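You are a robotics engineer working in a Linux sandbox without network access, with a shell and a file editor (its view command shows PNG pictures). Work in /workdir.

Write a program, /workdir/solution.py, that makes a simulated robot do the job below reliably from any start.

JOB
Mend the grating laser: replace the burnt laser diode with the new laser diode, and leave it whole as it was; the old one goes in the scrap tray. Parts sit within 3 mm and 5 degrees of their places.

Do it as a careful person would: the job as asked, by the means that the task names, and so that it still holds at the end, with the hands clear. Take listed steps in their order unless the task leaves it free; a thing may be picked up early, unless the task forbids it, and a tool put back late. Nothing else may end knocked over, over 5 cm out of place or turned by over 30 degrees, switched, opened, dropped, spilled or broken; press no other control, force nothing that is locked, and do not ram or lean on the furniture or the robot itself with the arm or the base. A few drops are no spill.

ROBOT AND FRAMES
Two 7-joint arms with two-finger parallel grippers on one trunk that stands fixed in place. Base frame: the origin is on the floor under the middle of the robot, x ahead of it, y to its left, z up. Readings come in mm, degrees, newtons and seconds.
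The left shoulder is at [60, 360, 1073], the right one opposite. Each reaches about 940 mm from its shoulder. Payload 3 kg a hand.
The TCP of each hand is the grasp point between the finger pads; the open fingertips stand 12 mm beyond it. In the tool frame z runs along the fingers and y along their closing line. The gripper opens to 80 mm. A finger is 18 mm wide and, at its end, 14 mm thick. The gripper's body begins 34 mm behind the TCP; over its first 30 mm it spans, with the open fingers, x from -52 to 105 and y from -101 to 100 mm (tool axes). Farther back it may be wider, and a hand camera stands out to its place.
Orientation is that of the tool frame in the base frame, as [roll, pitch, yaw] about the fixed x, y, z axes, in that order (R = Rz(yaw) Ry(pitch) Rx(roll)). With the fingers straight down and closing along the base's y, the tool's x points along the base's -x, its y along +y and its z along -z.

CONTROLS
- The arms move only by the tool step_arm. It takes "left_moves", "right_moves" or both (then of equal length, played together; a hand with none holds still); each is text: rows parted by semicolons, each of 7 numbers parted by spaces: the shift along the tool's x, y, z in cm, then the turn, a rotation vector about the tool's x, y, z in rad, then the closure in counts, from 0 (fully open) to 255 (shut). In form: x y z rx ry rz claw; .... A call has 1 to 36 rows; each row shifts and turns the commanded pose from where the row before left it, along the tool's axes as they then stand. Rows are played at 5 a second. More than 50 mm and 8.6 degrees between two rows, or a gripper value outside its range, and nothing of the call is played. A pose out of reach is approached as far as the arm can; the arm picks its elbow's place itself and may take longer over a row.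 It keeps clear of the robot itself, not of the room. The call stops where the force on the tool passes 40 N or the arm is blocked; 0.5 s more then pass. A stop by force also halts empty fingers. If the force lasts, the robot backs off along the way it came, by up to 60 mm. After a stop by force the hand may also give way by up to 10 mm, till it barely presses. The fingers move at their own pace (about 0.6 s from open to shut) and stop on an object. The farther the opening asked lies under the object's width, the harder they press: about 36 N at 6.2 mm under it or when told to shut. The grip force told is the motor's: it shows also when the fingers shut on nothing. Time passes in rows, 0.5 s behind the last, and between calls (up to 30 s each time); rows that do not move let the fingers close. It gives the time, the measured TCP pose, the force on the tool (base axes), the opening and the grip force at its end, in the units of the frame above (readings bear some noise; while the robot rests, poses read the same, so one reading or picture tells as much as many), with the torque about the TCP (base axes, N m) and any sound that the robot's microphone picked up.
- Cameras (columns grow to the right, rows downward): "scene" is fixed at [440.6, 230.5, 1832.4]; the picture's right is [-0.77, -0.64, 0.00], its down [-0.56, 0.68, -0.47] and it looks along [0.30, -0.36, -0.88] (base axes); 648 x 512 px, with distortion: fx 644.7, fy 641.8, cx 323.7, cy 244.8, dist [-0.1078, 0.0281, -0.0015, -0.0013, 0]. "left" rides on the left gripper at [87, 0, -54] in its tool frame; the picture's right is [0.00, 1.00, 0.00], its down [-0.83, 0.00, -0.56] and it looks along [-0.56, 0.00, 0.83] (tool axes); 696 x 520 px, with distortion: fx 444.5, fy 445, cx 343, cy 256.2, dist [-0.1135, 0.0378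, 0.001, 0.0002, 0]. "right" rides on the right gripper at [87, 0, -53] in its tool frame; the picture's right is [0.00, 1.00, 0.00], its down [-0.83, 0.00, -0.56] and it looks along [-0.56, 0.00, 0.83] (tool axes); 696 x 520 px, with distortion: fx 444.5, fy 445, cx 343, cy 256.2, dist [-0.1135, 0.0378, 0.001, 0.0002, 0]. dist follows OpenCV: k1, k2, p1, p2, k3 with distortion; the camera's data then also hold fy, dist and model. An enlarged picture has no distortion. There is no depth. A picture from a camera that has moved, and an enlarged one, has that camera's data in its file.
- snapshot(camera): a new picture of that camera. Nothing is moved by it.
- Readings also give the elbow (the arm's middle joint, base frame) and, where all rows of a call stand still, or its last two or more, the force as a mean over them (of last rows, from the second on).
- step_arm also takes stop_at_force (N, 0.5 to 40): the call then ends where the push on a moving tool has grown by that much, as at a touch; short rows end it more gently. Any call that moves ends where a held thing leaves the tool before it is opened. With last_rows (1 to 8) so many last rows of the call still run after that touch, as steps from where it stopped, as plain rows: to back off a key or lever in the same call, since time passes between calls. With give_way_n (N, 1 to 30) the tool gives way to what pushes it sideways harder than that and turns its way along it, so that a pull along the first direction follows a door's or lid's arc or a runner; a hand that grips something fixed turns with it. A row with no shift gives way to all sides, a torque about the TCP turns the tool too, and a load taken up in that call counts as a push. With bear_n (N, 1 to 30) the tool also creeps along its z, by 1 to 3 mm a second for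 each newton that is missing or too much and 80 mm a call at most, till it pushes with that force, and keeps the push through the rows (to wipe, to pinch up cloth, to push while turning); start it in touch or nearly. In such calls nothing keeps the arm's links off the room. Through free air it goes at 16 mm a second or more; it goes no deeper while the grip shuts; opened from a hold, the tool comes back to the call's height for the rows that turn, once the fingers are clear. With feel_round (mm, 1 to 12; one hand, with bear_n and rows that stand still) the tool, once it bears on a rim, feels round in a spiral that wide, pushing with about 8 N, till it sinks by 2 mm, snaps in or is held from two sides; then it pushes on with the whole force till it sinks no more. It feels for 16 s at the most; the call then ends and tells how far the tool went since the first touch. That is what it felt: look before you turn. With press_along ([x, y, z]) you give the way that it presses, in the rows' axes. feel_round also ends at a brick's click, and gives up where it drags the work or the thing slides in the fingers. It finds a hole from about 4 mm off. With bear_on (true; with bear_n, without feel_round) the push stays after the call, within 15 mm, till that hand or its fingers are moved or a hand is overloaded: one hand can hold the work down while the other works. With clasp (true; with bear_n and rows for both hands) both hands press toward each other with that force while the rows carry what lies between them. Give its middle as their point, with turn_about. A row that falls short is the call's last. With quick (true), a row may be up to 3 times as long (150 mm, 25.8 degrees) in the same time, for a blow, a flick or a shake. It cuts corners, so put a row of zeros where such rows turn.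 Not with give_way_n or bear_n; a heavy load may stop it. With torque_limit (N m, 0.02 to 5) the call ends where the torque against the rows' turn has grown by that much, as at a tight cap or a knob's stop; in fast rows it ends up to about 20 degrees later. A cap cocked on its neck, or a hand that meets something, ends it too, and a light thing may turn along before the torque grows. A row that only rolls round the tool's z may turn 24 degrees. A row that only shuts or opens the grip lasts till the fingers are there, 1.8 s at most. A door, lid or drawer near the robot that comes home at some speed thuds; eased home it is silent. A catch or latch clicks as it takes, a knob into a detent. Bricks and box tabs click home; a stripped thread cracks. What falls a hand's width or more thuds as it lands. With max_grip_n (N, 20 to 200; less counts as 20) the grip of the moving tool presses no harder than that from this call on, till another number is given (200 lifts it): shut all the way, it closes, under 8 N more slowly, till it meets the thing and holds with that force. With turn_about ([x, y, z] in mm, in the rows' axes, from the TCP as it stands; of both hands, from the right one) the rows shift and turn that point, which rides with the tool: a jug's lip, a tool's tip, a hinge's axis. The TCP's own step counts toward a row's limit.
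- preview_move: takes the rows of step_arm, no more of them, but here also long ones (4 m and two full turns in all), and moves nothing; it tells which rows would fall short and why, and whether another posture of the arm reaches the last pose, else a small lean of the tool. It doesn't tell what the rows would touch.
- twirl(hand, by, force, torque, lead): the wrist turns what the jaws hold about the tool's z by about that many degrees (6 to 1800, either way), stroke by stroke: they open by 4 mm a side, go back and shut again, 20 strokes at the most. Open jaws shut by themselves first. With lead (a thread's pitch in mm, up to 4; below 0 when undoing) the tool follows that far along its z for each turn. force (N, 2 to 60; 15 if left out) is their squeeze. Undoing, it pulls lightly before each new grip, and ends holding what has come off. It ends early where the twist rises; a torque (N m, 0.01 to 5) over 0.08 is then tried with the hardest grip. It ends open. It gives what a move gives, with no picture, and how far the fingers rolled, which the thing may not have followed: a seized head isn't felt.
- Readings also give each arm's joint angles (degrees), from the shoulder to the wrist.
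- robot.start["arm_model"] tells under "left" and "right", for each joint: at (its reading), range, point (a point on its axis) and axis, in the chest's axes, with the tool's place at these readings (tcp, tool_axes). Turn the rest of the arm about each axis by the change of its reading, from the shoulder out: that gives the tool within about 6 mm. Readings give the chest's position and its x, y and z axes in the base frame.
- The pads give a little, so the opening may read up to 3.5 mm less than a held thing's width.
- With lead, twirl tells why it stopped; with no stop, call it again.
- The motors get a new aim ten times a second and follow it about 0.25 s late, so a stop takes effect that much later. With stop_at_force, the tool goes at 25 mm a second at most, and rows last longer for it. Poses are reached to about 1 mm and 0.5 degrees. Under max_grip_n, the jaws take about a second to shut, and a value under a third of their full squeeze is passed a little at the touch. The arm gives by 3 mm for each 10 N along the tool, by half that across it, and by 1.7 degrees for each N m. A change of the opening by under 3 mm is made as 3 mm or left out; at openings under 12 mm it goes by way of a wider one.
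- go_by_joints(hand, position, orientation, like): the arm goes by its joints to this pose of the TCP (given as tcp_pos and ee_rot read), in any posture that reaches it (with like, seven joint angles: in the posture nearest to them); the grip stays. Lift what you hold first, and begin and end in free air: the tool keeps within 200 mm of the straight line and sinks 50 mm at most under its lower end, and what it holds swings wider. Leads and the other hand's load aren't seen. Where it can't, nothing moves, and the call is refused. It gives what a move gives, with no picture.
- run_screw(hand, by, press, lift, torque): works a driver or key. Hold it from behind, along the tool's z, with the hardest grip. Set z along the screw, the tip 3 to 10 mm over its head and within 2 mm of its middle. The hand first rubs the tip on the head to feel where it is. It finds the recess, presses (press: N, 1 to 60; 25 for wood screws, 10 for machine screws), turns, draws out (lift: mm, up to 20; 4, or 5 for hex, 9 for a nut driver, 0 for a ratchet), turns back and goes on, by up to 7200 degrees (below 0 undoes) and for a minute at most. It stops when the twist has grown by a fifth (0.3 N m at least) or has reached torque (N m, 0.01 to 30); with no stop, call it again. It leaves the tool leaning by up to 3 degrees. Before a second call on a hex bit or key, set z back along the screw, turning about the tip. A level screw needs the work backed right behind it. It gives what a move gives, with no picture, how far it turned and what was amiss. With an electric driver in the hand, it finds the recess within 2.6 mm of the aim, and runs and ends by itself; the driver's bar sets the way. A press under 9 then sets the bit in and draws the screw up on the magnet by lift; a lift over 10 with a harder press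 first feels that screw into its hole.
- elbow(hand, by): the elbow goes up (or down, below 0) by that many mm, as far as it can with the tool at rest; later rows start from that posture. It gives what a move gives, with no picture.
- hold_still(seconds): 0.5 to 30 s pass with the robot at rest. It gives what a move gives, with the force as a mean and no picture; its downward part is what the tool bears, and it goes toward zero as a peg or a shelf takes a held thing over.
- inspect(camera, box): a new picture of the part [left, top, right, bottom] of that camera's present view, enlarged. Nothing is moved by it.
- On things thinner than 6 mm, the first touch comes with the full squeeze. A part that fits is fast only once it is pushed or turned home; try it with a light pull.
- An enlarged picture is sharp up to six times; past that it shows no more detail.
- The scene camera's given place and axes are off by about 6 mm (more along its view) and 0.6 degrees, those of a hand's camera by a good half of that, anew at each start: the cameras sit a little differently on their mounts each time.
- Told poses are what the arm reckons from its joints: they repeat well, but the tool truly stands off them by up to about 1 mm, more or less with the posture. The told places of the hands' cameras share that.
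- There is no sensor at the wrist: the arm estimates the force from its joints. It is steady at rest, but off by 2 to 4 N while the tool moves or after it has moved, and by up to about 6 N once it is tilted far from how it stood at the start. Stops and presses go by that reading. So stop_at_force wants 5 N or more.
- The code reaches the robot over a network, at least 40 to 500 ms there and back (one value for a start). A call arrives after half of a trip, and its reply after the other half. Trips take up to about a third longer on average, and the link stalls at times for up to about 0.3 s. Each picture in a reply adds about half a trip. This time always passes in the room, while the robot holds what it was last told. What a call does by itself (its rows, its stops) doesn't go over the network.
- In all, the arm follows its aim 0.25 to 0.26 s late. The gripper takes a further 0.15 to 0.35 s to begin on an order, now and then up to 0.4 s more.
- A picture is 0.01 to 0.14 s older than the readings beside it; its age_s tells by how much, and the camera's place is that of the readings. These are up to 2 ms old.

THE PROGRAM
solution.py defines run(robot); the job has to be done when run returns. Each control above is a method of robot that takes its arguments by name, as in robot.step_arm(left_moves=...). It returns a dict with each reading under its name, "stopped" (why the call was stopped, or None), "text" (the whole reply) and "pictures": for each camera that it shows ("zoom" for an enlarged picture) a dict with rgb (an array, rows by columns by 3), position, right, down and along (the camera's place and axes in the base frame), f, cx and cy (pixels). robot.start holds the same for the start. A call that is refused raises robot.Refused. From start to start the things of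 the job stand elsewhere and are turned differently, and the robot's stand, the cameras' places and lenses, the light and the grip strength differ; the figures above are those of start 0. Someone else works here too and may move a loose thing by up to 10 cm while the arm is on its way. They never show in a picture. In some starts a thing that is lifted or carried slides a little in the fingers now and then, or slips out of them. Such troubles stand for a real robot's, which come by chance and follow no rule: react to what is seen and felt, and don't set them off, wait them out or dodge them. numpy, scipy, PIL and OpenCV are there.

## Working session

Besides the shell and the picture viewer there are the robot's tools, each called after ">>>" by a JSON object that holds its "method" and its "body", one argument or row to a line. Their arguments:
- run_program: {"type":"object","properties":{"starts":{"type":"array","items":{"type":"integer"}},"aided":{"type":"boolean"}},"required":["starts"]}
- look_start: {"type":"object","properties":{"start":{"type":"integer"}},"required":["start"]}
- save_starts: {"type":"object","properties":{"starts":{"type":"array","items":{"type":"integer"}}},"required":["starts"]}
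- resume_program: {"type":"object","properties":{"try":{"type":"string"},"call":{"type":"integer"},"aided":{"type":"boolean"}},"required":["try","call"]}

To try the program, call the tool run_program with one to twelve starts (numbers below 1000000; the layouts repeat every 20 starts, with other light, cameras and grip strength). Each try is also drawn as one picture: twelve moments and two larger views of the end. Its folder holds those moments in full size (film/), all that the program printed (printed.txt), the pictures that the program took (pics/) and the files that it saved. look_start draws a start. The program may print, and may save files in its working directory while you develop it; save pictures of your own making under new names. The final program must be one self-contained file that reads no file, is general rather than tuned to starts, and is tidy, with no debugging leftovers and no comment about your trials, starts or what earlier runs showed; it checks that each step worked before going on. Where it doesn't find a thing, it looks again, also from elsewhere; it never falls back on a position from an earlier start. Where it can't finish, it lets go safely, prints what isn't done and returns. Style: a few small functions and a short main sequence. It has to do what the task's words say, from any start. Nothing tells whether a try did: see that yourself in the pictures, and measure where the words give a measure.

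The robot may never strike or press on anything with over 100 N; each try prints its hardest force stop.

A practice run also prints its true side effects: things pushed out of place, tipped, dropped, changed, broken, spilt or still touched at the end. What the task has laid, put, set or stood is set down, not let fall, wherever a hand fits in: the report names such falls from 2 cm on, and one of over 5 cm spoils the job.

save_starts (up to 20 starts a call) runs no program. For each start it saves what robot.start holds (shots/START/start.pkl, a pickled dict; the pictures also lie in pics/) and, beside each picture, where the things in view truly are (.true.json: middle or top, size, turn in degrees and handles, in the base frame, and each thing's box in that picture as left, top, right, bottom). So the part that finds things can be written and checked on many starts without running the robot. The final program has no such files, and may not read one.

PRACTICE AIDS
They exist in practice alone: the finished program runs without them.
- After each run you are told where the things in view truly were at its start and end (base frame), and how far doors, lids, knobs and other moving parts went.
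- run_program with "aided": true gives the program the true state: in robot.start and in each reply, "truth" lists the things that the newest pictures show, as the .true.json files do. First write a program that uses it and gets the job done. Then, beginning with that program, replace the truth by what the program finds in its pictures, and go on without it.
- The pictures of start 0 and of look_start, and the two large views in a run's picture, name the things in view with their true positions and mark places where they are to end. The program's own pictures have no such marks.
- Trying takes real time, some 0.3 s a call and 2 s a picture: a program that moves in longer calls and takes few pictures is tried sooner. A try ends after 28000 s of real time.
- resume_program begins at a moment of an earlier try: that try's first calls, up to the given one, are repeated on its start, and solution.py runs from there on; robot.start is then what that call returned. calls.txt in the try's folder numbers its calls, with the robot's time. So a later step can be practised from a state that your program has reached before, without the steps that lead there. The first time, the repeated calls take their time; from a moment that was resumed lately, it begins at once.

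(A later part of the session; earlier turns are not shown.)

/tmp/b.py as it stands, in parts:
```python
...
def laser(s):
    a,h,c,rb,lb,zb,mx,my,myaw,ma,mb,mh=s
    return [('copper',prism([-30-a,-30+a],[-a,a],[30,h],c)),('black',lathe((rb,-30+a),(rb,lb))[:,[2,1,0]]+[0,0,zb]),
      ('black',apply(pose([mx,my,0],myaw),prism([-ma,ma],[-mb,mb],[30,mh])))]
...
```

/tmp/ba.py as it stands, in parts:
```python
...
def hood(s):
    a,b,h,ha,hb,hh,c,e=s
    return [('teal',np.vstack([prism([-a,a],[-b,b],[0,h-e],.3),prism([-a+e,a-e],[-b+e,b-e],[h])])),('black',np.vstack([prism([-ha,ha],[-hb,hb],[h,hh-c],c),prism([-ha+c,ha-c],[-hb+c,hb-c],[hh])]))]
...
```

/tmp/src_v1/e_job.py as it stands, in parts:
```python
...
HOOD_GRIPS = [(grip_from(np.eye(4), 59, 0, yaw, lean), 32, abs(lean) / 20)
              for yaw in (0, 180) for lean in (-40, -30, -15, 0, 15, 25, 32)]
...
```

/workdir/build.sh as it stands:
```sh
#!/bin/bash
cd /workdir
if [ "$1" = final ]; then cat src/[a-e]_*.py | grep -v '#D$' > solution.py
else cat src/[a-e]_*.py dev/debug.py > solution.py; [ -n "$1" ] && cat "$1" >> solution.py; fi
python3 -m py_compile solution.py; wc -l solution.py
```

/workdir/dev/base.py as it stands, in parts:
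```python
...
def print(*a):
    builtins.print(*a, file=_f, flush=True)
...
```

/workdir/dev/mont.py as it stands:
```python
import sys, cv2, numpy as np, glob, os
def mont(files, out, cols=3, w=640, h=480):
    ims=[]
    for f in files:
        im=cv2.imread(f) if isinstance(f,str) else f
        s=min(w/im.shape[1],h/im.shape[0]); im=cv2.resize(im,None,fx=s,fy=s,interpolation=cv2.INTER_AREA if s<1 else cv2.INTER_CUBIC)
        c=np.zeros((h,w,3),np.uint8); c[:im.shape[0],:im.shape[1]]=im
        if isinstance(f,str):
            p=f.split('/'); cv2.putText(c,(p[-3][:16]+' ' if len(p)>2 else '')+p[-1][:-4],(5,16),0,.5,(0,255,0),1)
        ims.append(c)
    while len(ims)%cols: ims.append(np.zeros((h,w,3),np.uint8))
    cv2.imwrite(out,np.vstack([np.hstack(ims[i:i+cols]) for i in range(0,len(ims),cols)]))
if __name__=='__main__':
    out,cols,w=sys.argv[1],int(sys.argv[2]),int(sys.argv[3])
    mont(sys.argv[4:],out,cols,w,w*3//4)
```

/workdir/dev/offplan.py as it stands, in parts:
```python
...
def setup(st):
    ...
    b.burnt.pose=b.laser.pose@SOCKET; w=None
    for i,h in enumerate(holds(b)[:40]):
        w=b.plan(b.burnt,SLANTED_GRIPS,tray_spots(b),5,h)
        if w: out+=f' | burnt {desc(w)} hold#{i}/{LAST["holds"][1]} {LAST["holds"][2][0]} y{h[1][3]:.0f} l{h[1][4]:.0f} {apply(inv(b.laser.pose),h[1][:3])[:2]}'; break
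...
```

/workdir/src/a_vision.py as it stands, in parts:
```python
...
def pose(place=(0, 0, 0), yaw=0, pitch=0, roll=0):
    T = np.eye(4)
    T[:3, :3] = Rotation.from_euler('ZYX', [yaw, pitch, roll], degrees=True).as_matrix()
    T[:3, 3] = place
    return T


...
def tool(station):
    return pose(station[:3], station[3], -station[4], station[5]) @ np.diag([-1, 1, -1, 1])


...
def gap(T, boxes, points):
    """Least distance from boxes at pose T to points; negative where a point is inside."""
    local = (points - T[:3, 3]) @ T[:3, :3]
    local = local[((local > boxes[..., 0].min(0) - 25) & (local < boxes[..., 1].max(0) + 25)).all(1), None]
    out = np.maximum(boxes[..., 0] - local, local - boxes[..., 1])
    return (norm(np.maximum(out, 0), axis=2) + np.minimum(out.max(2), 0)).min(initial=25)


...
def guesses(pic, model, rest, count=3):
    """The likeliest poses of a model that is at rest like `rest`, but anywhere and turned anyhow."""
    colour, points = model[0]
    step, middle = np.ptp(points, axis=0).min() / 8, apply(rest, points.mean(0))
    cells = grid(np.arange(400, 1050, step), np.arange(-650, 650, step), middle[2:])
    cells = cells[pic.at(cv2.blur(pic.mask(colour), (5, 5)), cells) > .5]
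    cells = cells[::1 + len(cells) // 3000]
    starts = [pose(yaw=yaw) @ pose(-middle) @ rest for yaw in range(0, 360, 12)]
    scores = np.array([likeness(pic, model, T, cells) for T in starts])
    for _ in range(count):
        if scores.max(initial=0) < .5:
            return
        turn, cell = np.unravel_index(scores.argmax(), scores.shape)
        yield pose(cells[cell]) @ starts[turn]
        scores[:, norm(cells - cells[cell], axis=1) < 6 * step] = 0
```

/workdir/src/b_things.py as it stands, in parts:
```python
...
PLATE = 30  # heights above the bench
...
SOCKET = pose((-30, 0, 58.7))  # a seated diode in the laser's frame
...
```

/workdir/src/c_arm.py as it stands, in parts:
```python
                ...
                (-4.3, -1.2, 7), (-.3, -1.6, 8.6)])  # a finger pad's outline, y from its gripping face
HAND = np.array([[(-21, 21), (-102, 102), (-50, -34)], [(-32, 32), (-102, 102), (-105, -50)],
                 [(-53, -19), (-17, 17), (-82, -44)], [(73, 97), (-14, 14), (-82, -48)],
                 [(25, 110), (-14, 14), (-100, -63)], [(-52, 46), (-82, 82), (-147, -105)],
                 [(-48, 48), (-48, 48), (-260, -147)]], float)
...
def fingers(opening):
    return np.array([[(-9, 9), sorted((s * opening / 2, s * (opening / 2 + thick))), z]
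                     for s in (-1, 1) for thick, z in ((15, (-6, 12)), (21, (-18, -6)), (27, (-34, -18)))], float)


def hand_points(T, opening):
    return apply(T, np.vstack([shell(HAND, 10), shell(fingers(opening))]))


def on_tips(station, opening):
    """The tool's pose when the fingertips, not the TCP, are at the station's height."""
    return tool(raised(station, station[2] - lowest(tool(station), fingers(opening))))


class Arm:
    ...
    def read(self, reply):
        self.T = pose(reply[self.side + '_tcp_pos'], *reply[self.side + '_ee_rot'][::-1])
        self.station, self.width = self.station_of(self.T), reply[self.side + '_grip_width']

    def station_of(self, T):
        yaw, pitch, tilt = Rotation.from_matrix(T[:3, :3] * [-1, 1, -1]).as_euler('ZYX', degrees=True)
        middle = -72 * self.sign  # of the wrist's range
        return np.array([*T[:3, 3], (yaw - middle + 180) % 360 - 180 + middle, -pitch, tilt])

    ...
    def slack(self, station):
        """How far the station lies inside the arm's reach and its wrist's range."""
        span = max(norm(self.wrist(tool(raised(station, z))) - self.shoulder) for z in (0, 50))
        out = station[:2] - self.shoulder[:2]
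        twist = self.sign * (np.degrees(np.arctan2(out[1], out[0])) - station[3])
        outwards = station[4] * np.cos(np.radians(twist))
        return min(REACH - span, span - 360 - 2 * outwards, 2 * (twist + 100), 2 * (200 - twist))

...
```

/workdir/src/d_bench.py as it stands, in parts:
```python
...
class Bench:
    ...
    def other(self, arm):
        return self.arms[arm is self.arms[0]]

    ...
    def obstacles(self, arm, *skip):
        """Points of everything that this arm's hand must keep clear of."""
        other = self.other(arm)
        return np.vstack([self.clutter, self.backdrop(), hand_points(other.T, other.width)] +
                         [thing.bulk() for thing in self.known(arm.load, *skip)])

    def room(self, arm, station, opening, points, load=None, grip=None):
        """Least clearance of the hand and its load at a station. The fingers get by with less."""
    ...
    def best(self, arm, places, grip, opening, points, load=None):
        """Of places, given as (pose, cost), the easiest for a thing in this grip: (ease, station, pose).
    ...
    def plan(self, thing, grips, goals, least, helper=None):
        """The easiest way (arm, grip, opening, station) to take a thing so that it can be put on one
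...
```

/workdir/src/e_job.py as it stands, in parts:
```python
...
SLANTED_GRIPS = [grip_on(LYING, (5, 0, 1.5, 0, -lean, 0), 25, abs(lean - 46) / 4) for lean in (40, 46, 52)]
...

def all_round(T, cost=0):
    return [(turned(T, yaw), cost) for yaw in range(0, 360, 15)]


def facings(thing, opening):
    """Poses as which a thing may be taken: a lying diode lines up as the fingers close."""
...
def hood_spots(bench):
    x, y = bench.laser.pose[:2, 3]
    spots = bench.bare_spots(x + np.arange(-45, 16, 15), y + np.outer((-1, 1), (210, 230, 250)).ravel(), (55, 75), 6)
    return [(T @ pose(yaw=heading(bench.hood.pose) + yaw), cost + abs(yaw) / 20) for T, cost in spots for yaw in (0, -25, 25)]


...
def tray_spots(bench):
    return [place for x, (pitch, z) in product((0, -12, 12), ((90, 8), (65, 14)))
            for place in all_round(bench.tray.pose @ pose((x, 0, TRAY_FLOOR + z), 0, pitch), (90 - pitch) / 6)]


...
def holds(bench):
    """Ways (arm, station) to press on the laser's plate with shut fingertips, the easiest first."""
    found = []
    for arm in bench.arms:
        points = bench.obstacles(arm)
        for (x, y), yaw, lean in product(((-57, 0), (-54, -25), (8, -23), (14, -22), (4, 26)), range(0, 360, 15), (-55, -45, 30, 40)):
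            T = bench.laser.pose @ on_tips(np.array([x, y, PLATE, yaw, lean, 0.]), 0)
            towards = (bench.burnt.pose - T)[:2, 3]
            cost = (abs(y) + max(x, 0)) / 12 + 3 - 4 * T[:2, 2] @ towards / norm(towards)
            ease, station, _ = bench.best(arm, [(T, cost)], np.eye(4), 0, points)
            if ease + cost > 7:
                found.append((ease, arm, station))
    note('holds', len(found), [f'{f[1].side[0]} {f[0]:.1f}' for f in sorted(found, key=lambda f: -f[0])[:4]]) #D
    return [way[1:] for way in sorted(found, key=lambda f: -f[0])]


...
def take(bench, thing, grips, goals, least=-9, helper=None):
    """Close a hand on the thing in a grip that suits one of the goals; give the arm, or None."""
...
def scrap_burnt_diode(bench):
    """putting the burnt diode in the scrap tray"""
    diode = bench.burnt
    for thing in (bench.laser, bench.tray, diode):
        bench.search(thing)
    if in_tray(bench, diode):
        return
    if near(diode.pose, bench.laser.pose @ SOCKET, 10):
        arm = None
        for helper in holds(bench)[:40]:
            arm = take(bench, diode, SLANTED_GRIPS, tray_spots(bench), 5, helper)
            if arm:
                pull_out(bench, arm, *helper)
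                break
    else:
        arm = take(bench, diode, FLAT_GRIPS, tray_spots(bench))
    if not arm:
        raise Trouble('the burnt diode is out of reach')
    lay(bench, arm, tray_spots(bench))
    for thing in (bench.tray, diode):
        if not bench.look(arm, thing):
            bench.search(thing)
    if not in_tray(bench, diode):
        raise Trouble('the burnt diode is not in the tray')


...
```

```bash
cd /workdir; export OMP_NUM_THREADS=1 OPENBLAS_NUM_THREADS=1; cat > /tmp/pair.py <<'E'
import sys; ARG=sys.argv[1:]; __name__='x'
exec(open('/workdir/dev/offplan.py').read())
for st in map(int,ARG):
    b,Tr=setup(st); spots=hood_spots(b); w=b.plan(b.hood,HOOD_GRIPS,spots,-9)
    b.hood.pose=b.best(w[0],spots,w[1],30,b.obstacles(w[0],b.hood),b.hood)[2]; b.burnt.pose=b.laser.pose@SOCKET
    res=[]
    for arm in b.arms:
        h=b.other(arm); pts=b.obstacles(arm,b.burnt); hp=b.obstacles(h)
        P=[]
        for yaw,lean in product(range(0,360,10),(-70,-60,-50,-40,-25,0,25,38,44,50)):
            s=arm.station_of(tool([*(b.burnt.pose[:3,3]+(0,0,5)),yaw,lean,0])@pose((0,0,-6)))
            e=arm.slack(s)/2
            if e>2:
                e=min(e,b.room(arm,s,25,pts))
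                if e>4: P.append((e,s))
        H=[]
        for (x,y),yaw,lean in product(((-57,0),(-54,-25),(8,-23),(18,-22),(4,26),(-30,-30),(-30,30)),range(0,360,15),(-65,-55,-45,-30,15,30,40,45)):
            s=h.station_of(b.laser.pose@on_tips(np.array([x,y,PLATE,yaw,lean,0.]),0)); e=h.slack(s)/2
            if e>2:
                e=min(e,b.room(h,s,0,hp))
                if e>5: H.append((e,s,(x,y)))
        for e2,s2,xy in H:
            q=hand_points(tool(s2),0)
            for e1,s1 in P:
                g=min(gap(tool(s1),HAND,q),gap(tool(s1),fingers(25),q))
                res.append((min(e1,e2,g),arm.side,round(e1),round(e2),round(g),s1[3:5],s2[3:5],xy))
    res.sort(key=lambda r:-r[0]); print(st,len(res)); seen=set()
    for r in res:
        k=(r[1],r[5][1].round(),r[6][1].round(),r[7])
        if k not in seen and len(seen)<9: seen.add(k); print('  ',f'{r[0]:.1f}',*r[1:])
E
(python3 /tmp/pair.py 18 > /tmp/o1 2>&1 & python3 /tmp/pair.py 19 5 > /tmp/o2 2>&1; wait); cat /tmp/o1 /tmp/o2
```

```text
18 5034
   4.3 right 4 8 5 [100.  50.] [-219.  -55.] (8, -23)
   2.8 right 4 10 3 [100.  50.] [-69.  45.] (8, -23)
   2.5 right 4 10 3 [100.  50.] [-69.  40.] (8, -23)
   1.6 right 4 6 2 [100.  50.] [-54.  30.] (-30, -30)
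   0.3 right 17 10 0 [90. 44.] [-69.  45.] (8, -23)
   -0.5 right 4 12 -1 [100.  50.] [-69.  30.] (8, -23)
   -1.8 right 4 8 -2 [100.  50.] [-219.  -45.] (8, -23)
   -2.3 right 17 10 -2 [90. 44.] [-69.  40.] (8, -23)
   -2.8 right 15 10 -3 [90. 38.] [-69.  45.] (8, -23)
19 10912
   8.6 left 9 10 9 [-110.   38.] [210. -55.] (8, -23)
   8.3 left 11 8 10 [-120.   25.] [195. -65.] (8, -23)
   7.0 left 10 7 8 [-100.   44.] [225. -45.] (8, -23)
   7.0 left 11 7 11 [ 60. -25.] [45. 45.] (8, -23)
   7.0 left 8 7 23 [ 70. -40.] [45. 45.] (8, -23)
   7.0 left 11 7 18 [-120.   25.] [45. 45.] (8, -23)
   7.0 left 9 7 21 [-110.   38.] [45. 45.] (8, -23)
   7.0 left 10 7 9 [-100.   44.] [45. 45.] (8, -23)
   6.8 left 7 10 11 [-110.   44.] [210. -55.] (8, -23)
5 9272
   12.0 left 24 12 12 [-70.  50.] [131.  30.] (8, -23)
   12.0 left 22 12 13 [-60.  44.] [131.  30.] (8, -23)
   10.2 left 25 10 13 [-80.  38.] [116.  30.] (8, -23)
   9.3 left 15 12 9 [-220.  -60.] [131.  30.] (8, -23)
   9.1 left 24 13 9 [-80.  50.] [116.  15.] (8, -23)
   7.5 left 15 8 9 [-220.  -60.] [131.  40.] (8, -23)
   7.5 left 15 8 10 [-220.  -50.] [131.  40.] (8, -23)
   7.5 left 15 8 9 [-220.  -40.] [131.  40.] (8, -23)
   7.5 left 24 8 10 [-80.  50.] [131.  40.] (8, -23)
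```

```bash
cd /workdir; export OMP_NUM_THREADS=1 OPENBLAS_NUM_THREADS=1; cat > dev/ed.py <<'E'
def sub(f,a,b):
    s=open(f).read(); assert s.count(a)==1,(f,a,s.count(a)); open(f,'w').write(s.replace(a,b))
A='src/a_vision.py'; C='src/c_arm.py'; D='src/d_bench.py'; B='src/b_things.py'; J='src/e_job.py'
E
python3 - <<'E'
exec(open('dev/ed.py').read())
sub(C,'''[[(-21, 21), (-102, 102), (-50, -34)], [(-32, 32), (-102, 102), (-105, -50)],
''','''[[(-21, 21), (-102, 102), (-105, -34)], [(-26, 26), (-85, 85), (-105, -50)], [(-32, 32), (-55, 55), (-105, -50)],
''')
sub(J,'''product(((-57, 0), (-54, -25), (8, -23), (14, -22), (4, 26)), range(0, 360, 15), (-55, -45, 30, 40)):''','''product(HOLD_SPOTS, range(0, 360, 10), (-55, 30, 43)):''')
sub(J,'''

def all_round''','''HOLD_SPOTS = [(-57, 0), (-54, -25), (-6, -31), (8, -23), (4, 26)]  # on the plate, in the laser's frame


def all_round''')
sub(J,'''        for helper in holds(bench)[:40]:
            arm = take(bench, diode, SLANTED_GRIPS, tray_spots(bench), 5, helper)
''','''        for least, helper in product((7, 2), holds(bench)):
            arm = take(bench, diode, SLANTED_GRIPS, tray_spots(bench), least, helper)
''')
sub(J,'range(0, 360, 15)]\n\n\ndef facings','range(0, 360, 12)]\n\n\ndef facings')
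sub('dev/offplan.py','''    for i,h in enumerate(holds(b)[:40]):
        w=b.plan(b.burnt,SLANTED_GRIPS,tray_spots(b),5,h)''','''    for i,(le,h) in enumerate(product((7,2),holds(b))):
        w=b.plan(b.burnt,SLANTED_GRIPS,tray_spots(b),le,h)''')
E
(python3 dev/offplan.py 0 1 2 3 4 5 6 7 8 9 > /tmp/o1 2>&1 & python3 dev/offplan.py 10 11 12 13 14 15 16 17 18 19 > /tmp/o2 2>&1; wait); cat /tmp/o1 /tmp/o2 | cut -d'|' -f2-
```

```text
 burnt l e8.1 y-108 l50 t0 o25 hold#0/27 r 8.6 y48 l30 [ -6. -31.] | stage l e4.2 y-179 l-20 t0 o44 | stage l e4.2 y-179 l-20 t0 o44 4s
 burnt l e8.6 y-51 l50 t-0 o25 hold#13/58 r 8.6 y133 l30 [  8. -23.] | stage r e12.7 y143 l-0 t0 o25 | stage r e12.7 y-37 l-0 t0 o25 9s
 burnt l e8.6 y-85 l50 t-0 o25 hold#14/54 l 8.6 y99 l30 [  8. -23.] | direct r e5.8 y84 l-40 t-0 o25 | stage r e9.9 y84 l0 t-8 o25 5s
 burnt l e8.6 y-101 l50 t0 o25 hold#2/36 r 8.6 y53 l30 [ -6. -31.] | stage l e10.3 y14 l-0 t0 o25 | direct l e11.7 y-151 l-40 t0 o25 4s
 burnt l e8.6 y-79 l50 t-0 o25 hold#14/54 l 8.6 y105 l30 [  8. -23.] | direct l e3.1 y38 l-40 t-0 o25 | stage r e9.9 y128 l-0 t0 o44 6s
 burnt l e2.5 y-103 l44 t0 o25 hold#36/36 r 8.6 y41 l30 [ -6. -31.] | stage r e11.0 y8 l-0 t0 o25 | stage r e11.8 y8 l15 t-0 o25 18s
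 burnt l e8.6 y-71 l50 t0 o25 hold#14/56 l 8.6 y105 l30 [  8. -23.] | stage l e5.9 y-14 l15 t-8 o25 | stage l e3.8 y-14 l15 t-8 o25 6s
 burnt l e8.6 y-74 l50 t-0 o25 hold#3/35 r 8.6 y114 l30 [  8. -23.] | stage r e-3.8 y209 l-27 t0 o44 | stage r e-3.8 y209 l-27 t0 o44 3s
 burnt l e8.6 y-68 l50 t0 o25 hold#6/37 l 8.6 y108 l30 [  8. -23.] | direct l e11.6 y-197 l-40 t0 o25 | stage l e9.4 y-32 l15 t0 o25 5s
 burnt l e4.2 y-106 l44 t0 o25 hold#63/56 l 8.6 y206 l-55 [  8. -23.] | stage l e12.3 y-53 l-0 t0 o25 | stage l e12.2 y-53 l-0 t0 o25 17s
 burnt l e5.8 y-99 l50 t0 o25 hold#14/57 l 8.6 y73 l30 [  8. -23.] | stage l e12.3 y-173 l-0 t0 o25 | stage l e12.3 y7 l-0 t0 o25 7s
 burnt l e8.6 y-73 l50 t-0 o25 hold#20/69 l 8.6 y103 l30 [  8. -23.] | stage r e9.9 y-22 l-0 t0 o44 | stage r e9.9 y-22 l-0 t0 o44 9s
 burnt l e8.6 y-111 l50 t0 o25 hold#0/50 r 8.6 y45 l30 [ -6. -31.] | stage r e8.8 y-19 l-0 t0 o44 | stage r e8.8 y-19 l-0 t0 o44 6s
 burnt l e2.5 y-114 l44 t0 o25 hold#32/31 l 8.6 y30 l30 [ -6. -31.] | stage l e3.3 y-45 l-0 t0 o44 | stage l e3.3 y-45 l15 t0 o44 14s
 burnt l e6.9 y-94 l50 t0 o25 hold#0/40 r 8.6 y62 l30 [ -6. -31.] | stage r e12.7 y7 l-0 t0 o25 | stage r e12.7 y187 l-0 t0 o25 6s
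 burnt l e5.9 y-99 l50 t0 o25 hold#4/36 r 8.6 y43 l43 [ -6. -31.] | stage r e7.7 y10 l-0 t0 o25 | stage r e10.0 y10 l-0 t0 o25 6s
 burnt l e7.4 y-69 l44 t0 o25 hold#10/54 l 8.6 y127 l30 [  8. -23.] | stage l e11.3 y-130 l15 t0 o25 | direct l e4.2 y65 l-40 t-0 o25 6s
 burnt l e8.6 y-63 l50 t0 o25 hold#14/54 l 8.6 y121 l30 [  8. -23.] | stage l e-5.9 y31 l-20 t0 o44 | stage l e0.4 y-82 l-0 t0 o25 8s
 burnt r e5.2 y96 l44 t0 o25 hold#93/49 l 8.6 y-64 l43 [  8. -23.] | stage r e7.1 y111 l-0 t0 o44 | stage r e7.1 y111 l-0 t0 o44 18s
 burnt l e8.4 y-90 l50 t-0 o25 hold#46/55 l 8.6 y60 l30 [ 4. 26.] | stage l e12.3 y-12 l-0 t0 o25 | stage l e12.3 y-192 l-0 t0 o25 13s
```

```bash
cd /workdir; ./build.sh
```

```text
1005 solution.py
```

>>> {"method": "run_program", "body": {
  "starts": [14,5,18],
  "aided": true
}}

```text
start 14: the program ran to its end; ended at 246 s after 125 calls; force stops 0; side effects: none; picture: runs/011_start14/film.png
truly, at the start (base frame, mm): grating laser middle [759.0, -26.0, 895.0], turned -58.0 degrees; laser hood middle [757.0, -27.0, 932.0], turned -58.0 degrees; new laser diode middle [658.0, 96.0, 878.0], turned -83.0 degrees; ecdl scrap top [570.0, -26.0, 874.0], turned 31.0 degrees; ball driver middle [647.0, 263.0, 881.0], turned 80.0 degrees; diode holder middle [590.0, 68.0, 879.0], turned -90.0 degrees; white lint-free cloth middle [732.0, -248.0, 871.0], its own corners [[615.0, -379.0, 874.0], [854.0, -367.0, 871.0], [844.0, -125.0, 871.0], [605.0, -137.0, 871.0]], 100% lying open; scrap tray middle [570.0, -26.0, 881.0], turned 31.0 degrees; cap middle [970.0, 250.0, 999.0], turned 0.0 degrees; lab bottle middle [970.0, 250.0, 938.0], turned 0.0 degrees
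truly, at the end (base frame, mm): grating laser middle [758.0, -26.0, 895.0], turned -58.0 degrees; laser hood middle [741.0, -256.0, 909.0], turned -58.0 degrees; new laser diode middle [742.0, 0.0, 924.0], turned -99.0 degrees; burnt laser diode middle [567.0, -17.0, 882.0], turned 25.0 degrees; ecdl scrap top [570.0, -26.0, 874.0], turned 31.0 degrees; ball driver middle [647.0, 263.0, 881.0], turned 80.0 degrees; diode holder middle [590.0, 68.0, 879.0], turned -90.0 degrees; scrap tray middle [570.0, -26.0, 881.0], turned 31.0 degrees; white lint-free cloth middle [732.0, -248.0, 870.0], its own corners [[615.0, -379.0, 874.0], [854.0, -367.0, 871.0], [844.0, -125.0, 871.0], [605.0, -137.0, 871.0]], 100% lying open
truly, parts that move: top tool cabinet drawer slides from 0 (shut) to 445 (open) mm: 0 at the start, 0 to 0 on the way, 0 at the end; second tool cabinet drawer slides from 0 (shut) to 445 (open) mm: 0 at the start, 0 to 0 on the way, 0 at the end; top optics cabinet drawer slides from 0 (shut) to 445 (open) mm: 0 at the start, 0 to 0 on the way, 0 at the end
CRASH Trouble('the hood is out of reach')

start 5: the program ran to its end; ended at 98 s after 60 calls; force stops 1, the hardest at 40 N; side effects: ecdl base is still touched; ecdl burnt is still touched; picture: runs/011_start5/film.png
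truly, at the start (base frame, mm): grating laser middle [741.0, -136.0, 895.0], turned -79.0 degrees; laser hood middle [739.0, -137.0, 932.0], turned -79.0 degrees; new laser diode middle [670.0, -4.0, 878.0], turned 98.0 degrees; ecdl scrap top [611.0, -111.0, 874.0], turned 2.0 degrees; ball driver middle [647.0, 163.0, 881.0], turned 80.0 degrees; white lint-free cloth middle [732.0, -348.0, 871.0], its own corners [[615.0, -479.0, 874.0], [854.0, -467.0, 871.0], [844.0, -225.0, 871.0], [605.0, -237.0, 871.0]], 100% lying open; diode holder middle [618.0, -34.0, 879.0], turned -80.0 degrees; scrap tray middle [611.0, -111.0, 881.0], turned 2.0 degrees; cap middle [970.0, 150.0, 999.0], turned 0.0 degrees; lab bottle middle [970.0, 150.0, 938.0], turned 0.0 degrees; top tool cabinet drawer middle [732.0, -290.0, 744.0], slid to 0.0 (shut 0.0, open 445.0); laser leaflet middle [973.0, -279.0, 1003.0], turned -92.0 degrees
truly, at the end (base frame, mm): grating laser middle [741.0, -136.0, 895.0], turned -79.0 degrees; laser hood middle [750.0, -367.0, 909.0], turned -79.0 degrees; new laser diode middle [670.0, -4.0, 878.0], turned 98.0 degrees; burnt laser diode middle [736.0, -107.0, 949.0], turned -78.0 degrees; ecdl scrap top [611.0, -111.0, 874.0], turned 2.0 degrees; scrap tray middle [611.0, -111.0, 881.0], turned 2.0 degrees; diode holder middle [618.0, -34.0, 879.0], turned -80.0 degrees; white lint-free cloth middle [732.0, -348.0, 871.0], its own corners [[615.0, -479.0, 874.0], [854.0, -467.0, 871.0], [844.0, -225.0, 871.0], [605.0, -237.0, 871.0]], 100% lying open; ball driver middle [647.0, 163.0, 881.0], turned 80.0 degrees; laser leaflet middle [973.0, -279.0, 1003.0], turned -92.0 degrees; lab bottle middle [970.0, 150.0, 938.0], turned 0.0 degrees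; cap middle [970.0, 150.0, 999.0], turned 0.0 degrees; second tool cabinet drawer middle [732.0, -290.0, 609.0], slid to 0.0 (shut 0.0, open 445.0)
truly, parts that move: top tool cabinet drawer slides from 0 (shut) to 445 (open) mm: 0 at the start, 0 to 0 on the way, 0 at the end; second tool cabinet drawer slides from 0 (shut) to 445 (open) mm: 0 at the start, 0 to 0 on the way, 0 at the end
CRASH Trouble('the right hand did not get through: stopped in row 2 (right hand): the force on the tool passed its limit at 40 N (the readings are from after the stop); the commanded pose is now the measure

start 18: the program ran to its end; ended at 41 s after 25 calls; force stops 0; side effects: ecdl hood is still touched; picture: runs/011_start18/film.png
truly, at the start (base frame, mm): grating laser middle [795.0, -117.0, 895.0], turned -144.0 degrees; laser hood middle [794.0, -116.0, 932.0], turned -144.0 degrees; new laser diode middle [641.0, -77.0, 878.0], turned 119.0 degrees; ecdl scrap top [640.0, -163.0, 874.0], turned 84.0 degrees; ball driver middle [697.0, 163.0, 881.0], turned 80.0 degrees; diode holder middle [640.0, -32.0, 879.0], turned -90.0 degrees; scrap tray middle [640.0, -163.0, 881.0], turned 84.0 degrees; cap middle [1020.0, 150.0, 999.0], turned 0.0 degrees; lab bottle middle [1020.0, 150.0, 938.0], turned 0.0 degrees; white lint-free cloth middle [782.0, -348.0, 871.0], its own corners [[665.0, -479.0, 874.0], [904.0, -467.0, 871.0], [894.0, -225.0, 871.0], [655.0, -237.0, 871.0]], 100% lying open
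truly, at the end (base frame, mm): grating laser middle [795.0, -117.0, 895.0], turned -144.0 degrees; laser hood middle [794.0, -116.0, 932.0], turned -145.0 degrees; new laser diode middle [641.0, -77.0, 878.0], turned 119.0 degrees; ecdl scrap top [640.0, -163.0, 874.0], turned 84.0 degrees; scrap tray middle [640.0, -163.0, 881.0], turned 84.0 degrees; diode holder middle [640.0, -32.0, 879.0], turned -90.0 degrees; white lint-free cloth middle [782.0, -348.0, 871.0], its own corners [[665.0, -479.0, 874.0], [904.0, -467.0, 871.0], [894.0, -225.0, 871.0], [655.0, -237.0, 871.0]], 100% lying open; ball driver middle [697.0, 163.0, 881.0], turned 80.0 degrees; top tool cabinet drawer middle [782.0, -290.0, 744.0], slid to 0.0 (shut 0.0, open 445.0); laser leaflet middle [1031.0, -303.0, 1003.0], turned -93.0 degrees; cap middle [1020.0, 150.0, 999.0], turned 0.0 degrees; lab bottle middle [1020.0, 150.0, 938.0], turned 0.0 degrees; second tool cabinet drawer middle [782.0, -290.0, 609.0], slid to 0.0 (shut 0.0, open 445.0)
truly, parts that move: top tool cabinet drawer slides from 0 (shut) to 445 (open) mm: 0 at the start, 0 to 0 on the way, 0 at the end; second tool cabinet drawer slides from 0 (shut) to 445 (open) mm: 0 at the start, 0 to 0 on the way, 0 at the end
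CRASH Trouble('the hood is not seen in the hand')
```

```bash
cd /workdir; cat > dev/log.sh <<'E'
#!/bin/bash
# usage: log.sh run_start [from-regex] [a]  (a = also moves)
f=runs/$1/debug.txt
if [ "$3" = a ]; then sed -n "/${2:-STEP}/,\$p" $f; else sed -n "/${2:-STEP}/,\$p" $f | grep -E '^\[|heard|stopped|Trouble|Error'; fi | sed -E "s/stopped in row ([0-9]+) \((left|right) hand\): the force on the tool changed.*was asked;.{0,200}(heard.*)?$/TOUCH\1 \3/; s/ J \[[^]]*\]/ /; s/\{'stop_at_force': ([0-9]+)\}/sf\1/; s/ z \[(-?0\.0), (-?0\.0), 1\.0\]//; s/  +/ /g" | cut -c1-${W:-200}
E
chmod +x dev/log.sh; dev/log.sh 011_start14 "STEP scrap" a | sed -n '1,200p' | grep -v "w 80.0 *$" ; echo; dev/log.sh 011_start5 "way burnt" a | tail -22; echo; dev/log.sh 011_start18
```

```text
[37] STEP scrap_burnt_diode 
[39] look right laser 0.84 0.75 [759.3 -22.8 868.3] yaw -58.0 ERR [ 0.3 3.2 -1.7] tyaw -58.0 tilt 0 shot011
[41] look right scrap tray 0.81 0.74 [570. -22.6 867. ] yaw 31.7 ERR [-0. 3.4 -3. ] tyaw 31.0 tilt 0 shot012
[43] look right burnt diode 0.60 0.71 [743.4 2.4 927.2] yaw -57.5 ERR [ 0.4 2.4 -1.8] tyaw -58.0 tilt 1 shot013
[43] holds 43 ['r 8.6', 'r 8.0', 'r 7.8', 'l 7.8'] 
[44] way burnt diode left 7.8 [743.9 10.8 932.2 -93.5 50. 0. ] 25 3 
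[47] look left burnt diode 0.73 0.64 [742.5 0.6 928.7] yaw -56.3 ERR [-0.5 0.6 -0.3] tyaw -58.0 tilt 1 shot014
 <48> l t 83.5 n 1 [743. 10.6 991.5] [179.9 50. 86.4] F [ 0.2 -1.6 1.1] w 25.4 
 <49> l t 85.3 n 4 [742.8 9.4 956.4] [-180. 50. 87.4] F [ 0. -0.1 -0.1] w 25.4 
 <50> l t 88.5 n 10 [743.4 9.1 933.6] [-180. 50. 87.9] F [ 0.6 -0.7 0.8] w 25.4 sf7 
 <51> l t 90.1 n 1 [743.1 8.1 934.2] [-180. 50. 88.] F [ 0.4 -0.1 0.1] w 14.9 
[51] take burnt diode short -0.1 width 14.9 
 <53> r t 97.6 n 21 [730.6 -35. 959.4] [-179.6 30.1 -118.2] F [-1. -2.2 -1. ] w 0.0 
 <54> r t 99.5 n 4 [730.3 -34.2 925.6] [ 179.8 29.9 -117.9] F [-0.4 -1.5 -0.6] w 0.0 
 <55> r t 102.1 n 9 [730.5 -34.2 915.2] [ 179.8 29.9 -117.9] F [-1.1 -2. 1.5] w 0.0 sf7 TOUCH7 
[55] hold right [729.8 -34.2 913.2 62. 30. 0. ] short 2.0 
 <56> r t 104.7 n 8 [730.6 -34. 915.2] [-179.8 30.5 -117.7] F [-8.6 -4.2 25.1] w 0.0 {'bear_n': 26, 'bear_on': True} 
 <57> l t 109.1 n 13 [743.2 8.3 959.5] [179.9 50. 87.9] F [-0.8 -0.4 -1. ] w 14.9 heard: pop
 <58> r t 111.6 n 7 [729.8 -33.7 945. ] [ 179.9 29.8 -117.8] F [-0.4 -1.3 0.1] w 0.0 
 <59> r t 113.4 n 4 [730.7 -34.3 959.8] [-179.7 30.9 -117.6] F [ 0. -1.9 -1. ] w 0.0 
 <60> r t 115.0 n 3 [731.1 -34.6 975.1] [-179.6 30.9 -117.6] F [-0.7 -1.8 -0.7] w 0.0 
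[61] carry burnt diode 9.5 [572.4 -27.5 886.5 -64.3 -40. 0. ] 
 <62> l t 125.2 n 20 [572.2 -27.6 916.7] [180. -39.8 115.4] F [0.1 0.4 0.4] w 14.9 
[64] grip burnt diode 0.80 [0.8 0. 0.4] yaw -0.0 z [-0.001, 0.0, 1.0] ERR [-0.1 -0.5 0.3] tyaw 25.0 tilt 90 shot015
 <65> l t 129.4 n 3 [572.6 -27.1 895.9] [180. -40.5 115.9] F [0.2 0.4 0.4] w 14.9 
 <66> l t 131.5 n 7 [571.9 -27.1 890.1] [-179.9 -39.9 115.9] F [0.4 0.6 0.2] w 14.9 sf6 TOUCH5 
[66] lay burnt diode short 2.8 
 <67> l t 133.4 n 1 [572. -27.1 890.1] [-179.9 -39.9 115.9] F [0.2 0.6 0.6] w 23.8 
 <68> l t 135.8 n 7 [571.4 -27. 935.1] [-179.9 -39.9 115.9] F [-0.2 0. -0.9] w 23.8 
[70] look left scrap tray 0.81 0.79 [570.4 -26.4 870.3] yaw 31.7 ERR [ 0.4 -0.4 0.3] tyaw 31.0 tilt 0 shot016
[72] look left burnt diode 0.87 0.76 [570.1 -22.4 882.1] yaw -64.0 z [0.438, -0.899, 0.0] ERR [ 0.9 -0.9 0.1] tyaw 25.0 tilt 90 shot017
[72] STEP fit_new_diode 
 <73> l t 141.0 n 3 [571.4 -27. 935.1] [-179.9 -39.9 115.9] F [-0.3 0.1 -0.8] w 23.8 
[76] look right laser 0.94 0.82 [759.1 -23. 868. ] yaw -58.0 ERR [ 0.1 3. -2. ] tyaw -58.0 tilt 0 shot018
[78] look right new diode 0.53 0.98 [650.8 96.2 877.3] yaw -172.6 z [-0.992, -0.129, 0.0] ERR [-2.2 0.8 -0.7] tyaw -83.0 tilt 90 shot019
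[78] seated [-128.5 -28.6 -49.4] 
[81] way new diode right 12.7 [650.8 96.2 882.8 187.4 -0. 0. ] 25 206 
[84] look right new diode 0.98 0.87 [652.9 96.3 877.9] yaw -172.6 z [-0.992, -0.129, 0.0] ERR [-0.1 1. -0.1] tyaw -83.0 tilt 90 shot020
 <85> r t 164.4 n 1 [650.3 96.7 943. ] [179.9 0.2 7.4] F [-0.7 -0.3 -0.4] w 25.3 
 <86> r t 166.3 n 4 [653.2 96. 905.2] [-179.9 -0.4 7.4] F [0. 0.1 0.4] w 25.3 
 <87> r t 169.1 n 9 [653.1 96.2 883.7] [-179.7 0. 7.4] F [-0.5 0.3 1.7] w 25.3 sf7 
 <88> r t 170.8 n 1 [652.9 96.4 883.9] [-179.9 0.2 7.4] F [-0.2 0.6 2.2] w 14.7 
[88] take new diode short 0.3 width 14.7 
 <89> r t 173.0 n 5 [653.1 96.7 903.3] [180. 0.2 7.4] F [ 0.4 -0.4 0.4] w 14.7 
[89] carry new diode 12.7 [ 565.4 -206.4 883.2 120. -0. 0. ] 
 <90> r t 177.4 n 17 [ 565.5 -206.2 913.3] [179.8 0. -59.7] F [ 0.2 -0.8 -0.7] w 14.7 
[92] grip new diode 0.35 [-0.7 0. 0.6] yaw -0.0 z [-0.001, 0.0, 1.0] ERR [-0.3 -0. -0.1] tyaw -149.0 tilt 90 shot021
 <93> r t 180.8 n 3 [ 565.5 -207.1 891.7] [-179.5 -0.1 -60.2] F [-1. -0.6 -1.6] w 14.7 
 <94> r t 183.1 n 7 [ 566.3 -206.6 883.8] [179.8 0. -60.2] F [-0.5 0.5 -0.1] w 15.0 sf6 TOUCH6 
[94] lay new diode short 1.2 
 <95> r t 184.8 n 1 [ 566. -207. 883.8] [179.9 0. -60.2] F [-0.9 0.2 -0.6] w 24.2 
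 <96> r t 187.3 n 7 [ 565.7 -207.1 928.8] [179.9 0. -60.2] F [-1. -0.2 -1.4] w 24.2 
[97] way new diode right 12.0 [ 563.5 -201.8 886.9 120. -39.9 0.3] 25 3 
 <98> r t 189.5 n 3 [ 565.7 -207.1 928.7] [179.9 0. -60.2] F [-1. -0.2 -1.4] w 24.2 
[101] look right new diode 0.96 0.94 [ 567.1 -206. 878.8] yaw 120.5 z [-0.507, 0.862, 0.0] ERR [-0.4 0.7 0.8] tyaw -150.0 tilt 90 shot022
 <102> r t 197.5 n 1 [ 564.4 -201.9 947.2] [179.7 -39.9 -59.9] F [ 1.4 0.9 -0.9] w 25.3 
 <103> r t 199.3 n 4 [ 564.4 -201.6 909.7] [179.8 -39.9 -59.4] F [0.6 2. 0.7] w 25.3 
 <104> r t 202.1 n 9 [ 564.3 -201.7 886.7] [-179.8 -40.3 -59.7] F [0.5 2.3 0.4] w 25.3 sf7 
 <105> r t 203.8 n 1 [ 564.3 -201.6 886.9] [-179.8 -40.3 -59.7] F [0.6 2.3 0.4] w 14.7 
[105] take new diode short -0.5 width 14.7 
 <106> r t 206.1 n 5 [ 564.2 -201.4 906.6] [-179.8 -40.3 -59.7] F [ 1. 1.7 -0.3] w 14.7 
[106] carry new diode 13.5 [744.4 -5.6 931.9 98. 50. -0. ] 
 <107> r t 211.1 n 20 [744.1 -5.8 977.6] [-179.9 50. -81.9] F [-0.5 -0.8 -1.1] w 14.7 
[109] grip new diode 0.84 [ 0.5 0. -0.7] yaw -0.0 z [0.005, 0.0, 1.0] ERR [-0.1 -0.2 -0.3] tyaw -101.0 tilt 0 shot023
[110] look right laser 0.74 0.75 [759.5 -25.1 869.2] yaw -57.8 ERR [ 0.5 0.9 -0.8] tyaw -58.0 tilt 0 shot024
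 <111> r t 215.6 n 4 [745. -8.1 948.3] [-179.9 50.1 -81.8] F [-0.9 -1.7 -1. ] w 14.7 
 <112> r t 217.2 n 3 [744.2 -8.3 946.7] [179.7 50.8 -82.1] F [-0.7 -1.4 -0.8] w 14.7 
 <113> r t 219.2 n 7 [744.1 -7.9 941.8] [180. 50.1 -81.4] F [-1.7 -1.7 -0.5] w 14.7 sf6 TOUCH4 
[113] sink new diode short 8.0 [-0.7 0.4 8. 0.4 -0.2 0. ] 
 <114> r t 227.8 n 8 [743.7 -9.7 932.7] [-177.4 52.2 -79.8] F [-4.1 -0.3 -1.7] w 14.9 {'bear_n': 28, 'feel_round': 4} stopped in row 8 (right hand): it sank and bears again, or is held from two sides;
[114] felt [-1.1 -1.4 -1.1 2. 1.9 -2.6] t: 227.8 left_tcp_pos: [497.8, 203.8, 1200.1] left_ee_rot: [180.0, 7.8, 137.8] left_force: [0.5, 0.3, -0.8] left_mean force: [0.33, 0.02, -0.19] left_wrist_torq
 <115> r t 229.6 n 1 [744.2 -10. 932.3] [-177.3 52.2 -80.3] F [-0.6 -0.5 -1.4] w 23.8 
 <116> r t 232.1 n 7 [743.6 -10. 977.9] [-177.4 52.2 -80.3] F [-1.7 -0.4 -1. ] w 23.8 
[117] look right laser 0.66 0.67 [759. -24.8 869. ] yaw -57.2 ERR [ 1. 1.2 -1. ] tyaw -58.0 tilt 0 shot025
[119] look right new diode 0.74 0.67 [742.7 -0.3 928.1] yaw 98.4 ERR [ 0.7 -0.3 -0.9] tyaw -99.0 tilt 1 shot026
[119] seated [ 0.5 -0.4 0.4] 
[119] STEP close_laser 
 <120> r t 236.1 n 3 [743.6 -10. 977.8] [-177.4 52.2 -80.3] F [-1.6 -0.3 -1.1] w 23.8 
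[123] look right hood 0.87 0.68 [ 745.6 -255.3 865. ] yaw -57.2 z [0.031, 0.016, 0.999] ERR [ 5.8 1.3 -5.5] tyaw -58.0 tilt 0 shot027
[125] look right laser 0.87 0.80 [758.8 -23.2 868.4] yaw -57.7 ERR [ 0.8 2.8 -1.6] tyaw -58.0 tilt 0 shot028
Traceback (most recent call last):
 File "solution.py", line 1002, in run
 try: _run(_Spy(robot))
 ~~~~^^^^^^^^^^^^^
 File "solution.py", line 953, in run
 step(bench)
 ~~~~^^^^^^^
 File "solution.py", line 935, in close_laser
 raise Trouble('the hood is out of reach')
<run_path>.Trouble: the hood is out of reach


 <59> l t 96.5 n 13 [737.5 -96.1 957.9] [180. 44. 77.] F [ 0.8 -3.2 -2.9] w 14.9 heard: pop
 <60> r t 97.5 n 7 [ 708.4 -135.3 915.2] [-179.8 30.5 -138.5] F [-0.9 0.1 -0.8] w 2.0 stopped in row 2 (right hand): the force on the tool passed its limit at 40 N (the readings are from after the sto
Traceback (most recent call last):
 File "solution.py", line 1002, in run
 try: _run(_Spy(robot))
 ~~~~^^^^^^^^^^^^^
 File "solution.py", line 953, in run
 step(bench)
 ~~~~^^^^^^^
 File "solution.py", line 873, in scrap_burnt_diode
 pull_out(bench, arm, *helper)
 ~~~~~~~~^^^^^^^^^^^^^^^^^^^^^
 File "solution.py", line 795, in pull_out
 helper.lift(45)
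 ~~~~~~~~~~~^^^^
 File "solution.py", line 413, in lift
 self.move(self.within_reach(raised(self.station, by)), step=step)
 ~~~~~~~~~^^^^^^^^^^^^^^^^^^^^^^^^^^^^^^^^^^^^^^^^^^^^^^^^^^^^^^^^
 File "solution.py", line 410, in move
 raise Trouble(f'the {self.side} hand did not get through: {stopped or "out of reach"}')
<run_path>.Trouble: the right hand did not get through: stopped in row 2 (right hand): the force on the tool passed its limit at 40 N (the readings are from after the stop); the commanded pose is now 


[0] STEP survey 
[3] pads right 0.93 [ 4.2 -1.3 -5.7] 
[4] pads left 0.93 [-1. 0.1 1.6] 
[6] look right hood 0.83 0.60 [ 799.8 -116.8 892.3] yaw -144.5 z [-0.01, -0.007, 1.0] ERR [ 5.4 -1.1 -1.2] tyaw -144.0 tilt 0 shot000
[10] look right scrap tray 0.84 0.92 [ 644.4 -159.7 867.6] yaw 84.0 ERR [ 4.4 3.3 -2.4] tyaw 84.0 tilt 0 shot001
[11] look right diode holder 0.27 0.13 [714.6 211.2 868.7] yaw 61.0 ERR [ 74.6 243.2 -1.3] tyaw -90.0 tilt 0 shot002
[11] look right diode holder NOT SEEN 0.52 shot003
[12] look right new diode 0.57 0.99 [649.6 -71.3 876.7] yaw 29.0 z [0.875, 0.485, 0.0] ERR [ 4.2 3.2 -1.3] tyaw 119.0 tilt 90 shot004
[14] look left diode holder 0.38 0.17 [638.3 -35.5 868.4] yaw 76.0 ERR [-1.7 -3.5 -1.6] tyaw -90.0 tilt 0 shot005
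[15] look left diode holder 0.26 0.21 [ 497.4 -292.7 868.6] yaw 94.8 ERR [-142.6 -260.7 -1.4] tyaw -90.0 tilt 0 shot006
[15] look left diode holder NOT SEEN 0.52 shot007
[15] STEP open_laser 
[17] look right hood 0.95 0.68 [ 799.3 -116.4 893. ] yaw -144.7 z [-0.008, -0.005, 1.0] ERR [ 5. -0.5 -0.5] tyaw -144.0 tilt 0 shot008
[18] way hood right 11.7 [ 798.7 -116.7 966.9 35.3 15.5 -0.1] 32 8 
[20] look right hood 0.88 0.86 [ 796. -116.6 891. ] yaw -144.7 z [-0.002, 0.003, 1.0] ERR [ 1.9 -0.5 -2.5] tyaw -144.0 tilt 0 shot009
[24] take hood short 0.3 width 14.1 
[25] grip hood 0.30 [ 1.3 -0. 0.9] yaw -0.0 z [0.008, -0.0, 1.0] ERR [ 0.4 -1.6 -1.6] tyaw -145.0 tilt 0 shot010
 raise Trouble(f'the {self.load.name} is not seen in the hand')
<run_path>.Trouble: the hood is not seen in the hand
```

```bash
cd /workdir; W=420 dev/log.sh 011_start5 "way burnt" a | head -18; python3 dev/mont.py /tmp/m.png 3 500 runs/011_start18/shot009.jpg runs/011_start18/shot010.jpg runs/011_start18/shot005.jpg runs/011_start14/shot021.jpg runs/011_start14/shot027.jpg runs/011_start14/shot024.jpg; grep -h "<114>" runs/011_start14/debug.txt | cut -c150-
```

```text
[46] way burnt diode left 2.5 [ 735.7 -96.5 930.9 -102.7 44. 0. ] 25 2 
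 <47> l t 72.7 n 20 [736.1 -96.9 991.5] [179.9 44.1 77.2] F [-1.2 -2.2 -1.4] w 79.9 
[49] look left burnt diode 0.74 0.67 [ 734.9 -104.6 928. ] yaw -79.2 ERR [-0.1 2.4 -1. ] tyaw -79.0 tilt 0 shot018
 <50> l t 74.8 n 1 [736.2 -96.9 991.6] [179.9 44.1 77.2] F [-1.2 -2.2 -1.4] w 24.8 
 <51> l t 76.3 n 4 [736.9 -96.5 955.1] [180. 44. 76.7] F [-0.2 -2.5 -1.5] w 24.8 
 <52> l t 78.7 n 9 [737.1 -96.1 932.5] [180. 44. 76.7] F [ 0.8 -1.7 -1.3] w 24.8 sf7 
 <53> l t 79.9 n 1 [736.9 -96.2 932.3] [-179.9 44. 77.1] F [-0.4 -0.9 -2. ] w 14.9 
[53] take burnt diode short -0.5 width 14.9 
 <54> r t 81.2 n 3 [ 476.9 -364.6 1198.7] [ 179.9 7.6 -138.4] F [ 1.7 -0.2 -0.8] w 79.9 
 <55> r t 86.8 n 20 [ 708.4 -134. 958. ] [ 180. 30.2 -138.5] F [-0.1 0.7 -0.3] w 0.0 
 <56> r t 88.3 n 4 [ 708.1 -134. 922.8] [ 179.9 30.1 -139.1] F [-1.5 -0.2 -0.5] w 0.0 
 <57> r t 90.3 n 8 [ 707.6 -133.5 914.9] [-179.7 30.1 -138.5] F [-0.3 0.2 0.5] w 0.0 sf7 TOUCH7 
[57] hold right [ 708.1 -134.2 911.9 41.2 30. -0. ] short 3.0 
 <58> r t 92.5 n 8 [ 707.6 -133.6 914.9] [-179.6 30.7 -138.4] F [-7.5 1.6 25.6] w 0.0 {'bear_n': 26, 'bear_on': True} 
 <59> l t 96.5 n 13 [737.5 -96.1 957.9] [180. 44. 77.] F [ 0.8 -3.2 -2.9] w 14.9 heard: pop
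 <60> r t 97.5 n 7 [ 708.4 -135.3 915.2] [-179.8 30.5 -138.5] F [-0.9 0.1 -0.8] w 2.0 stopped in row 2 (right hand): the force on the tool passed its limit at 40 N (the readings are from after the stop); the commanded pose is now the measured one
Traceback (most recent call last):
 File "solution.py", line 1002, in run
eel_round': 4} stopped in row 8 (right hand): it sank and bears again, or is held from two sides; the commanded pose is now the measured one heard: snap
```

View /tmp/m.png

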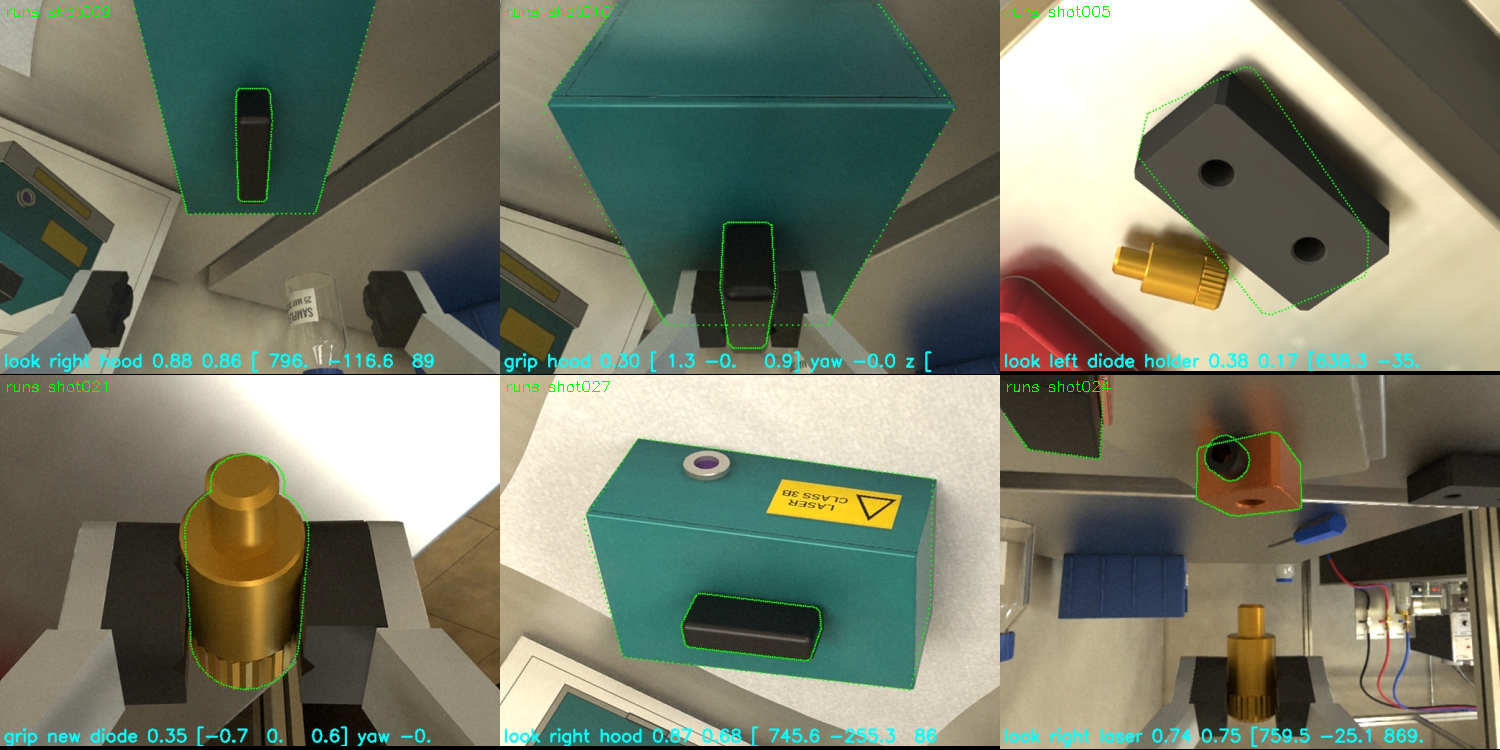

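```bash
cd /workdir; grep -l bear_on runs/00*/solution.py; grep -n -B3 -A8 "bear_on" runs/008_start12/solution.py | cut -c1-220 | head -50; grep -n -i -A6 "bear\|press" runs/008_start12/printed.txt | cut -c1-260 | head -40
```

```text
(no output)
```

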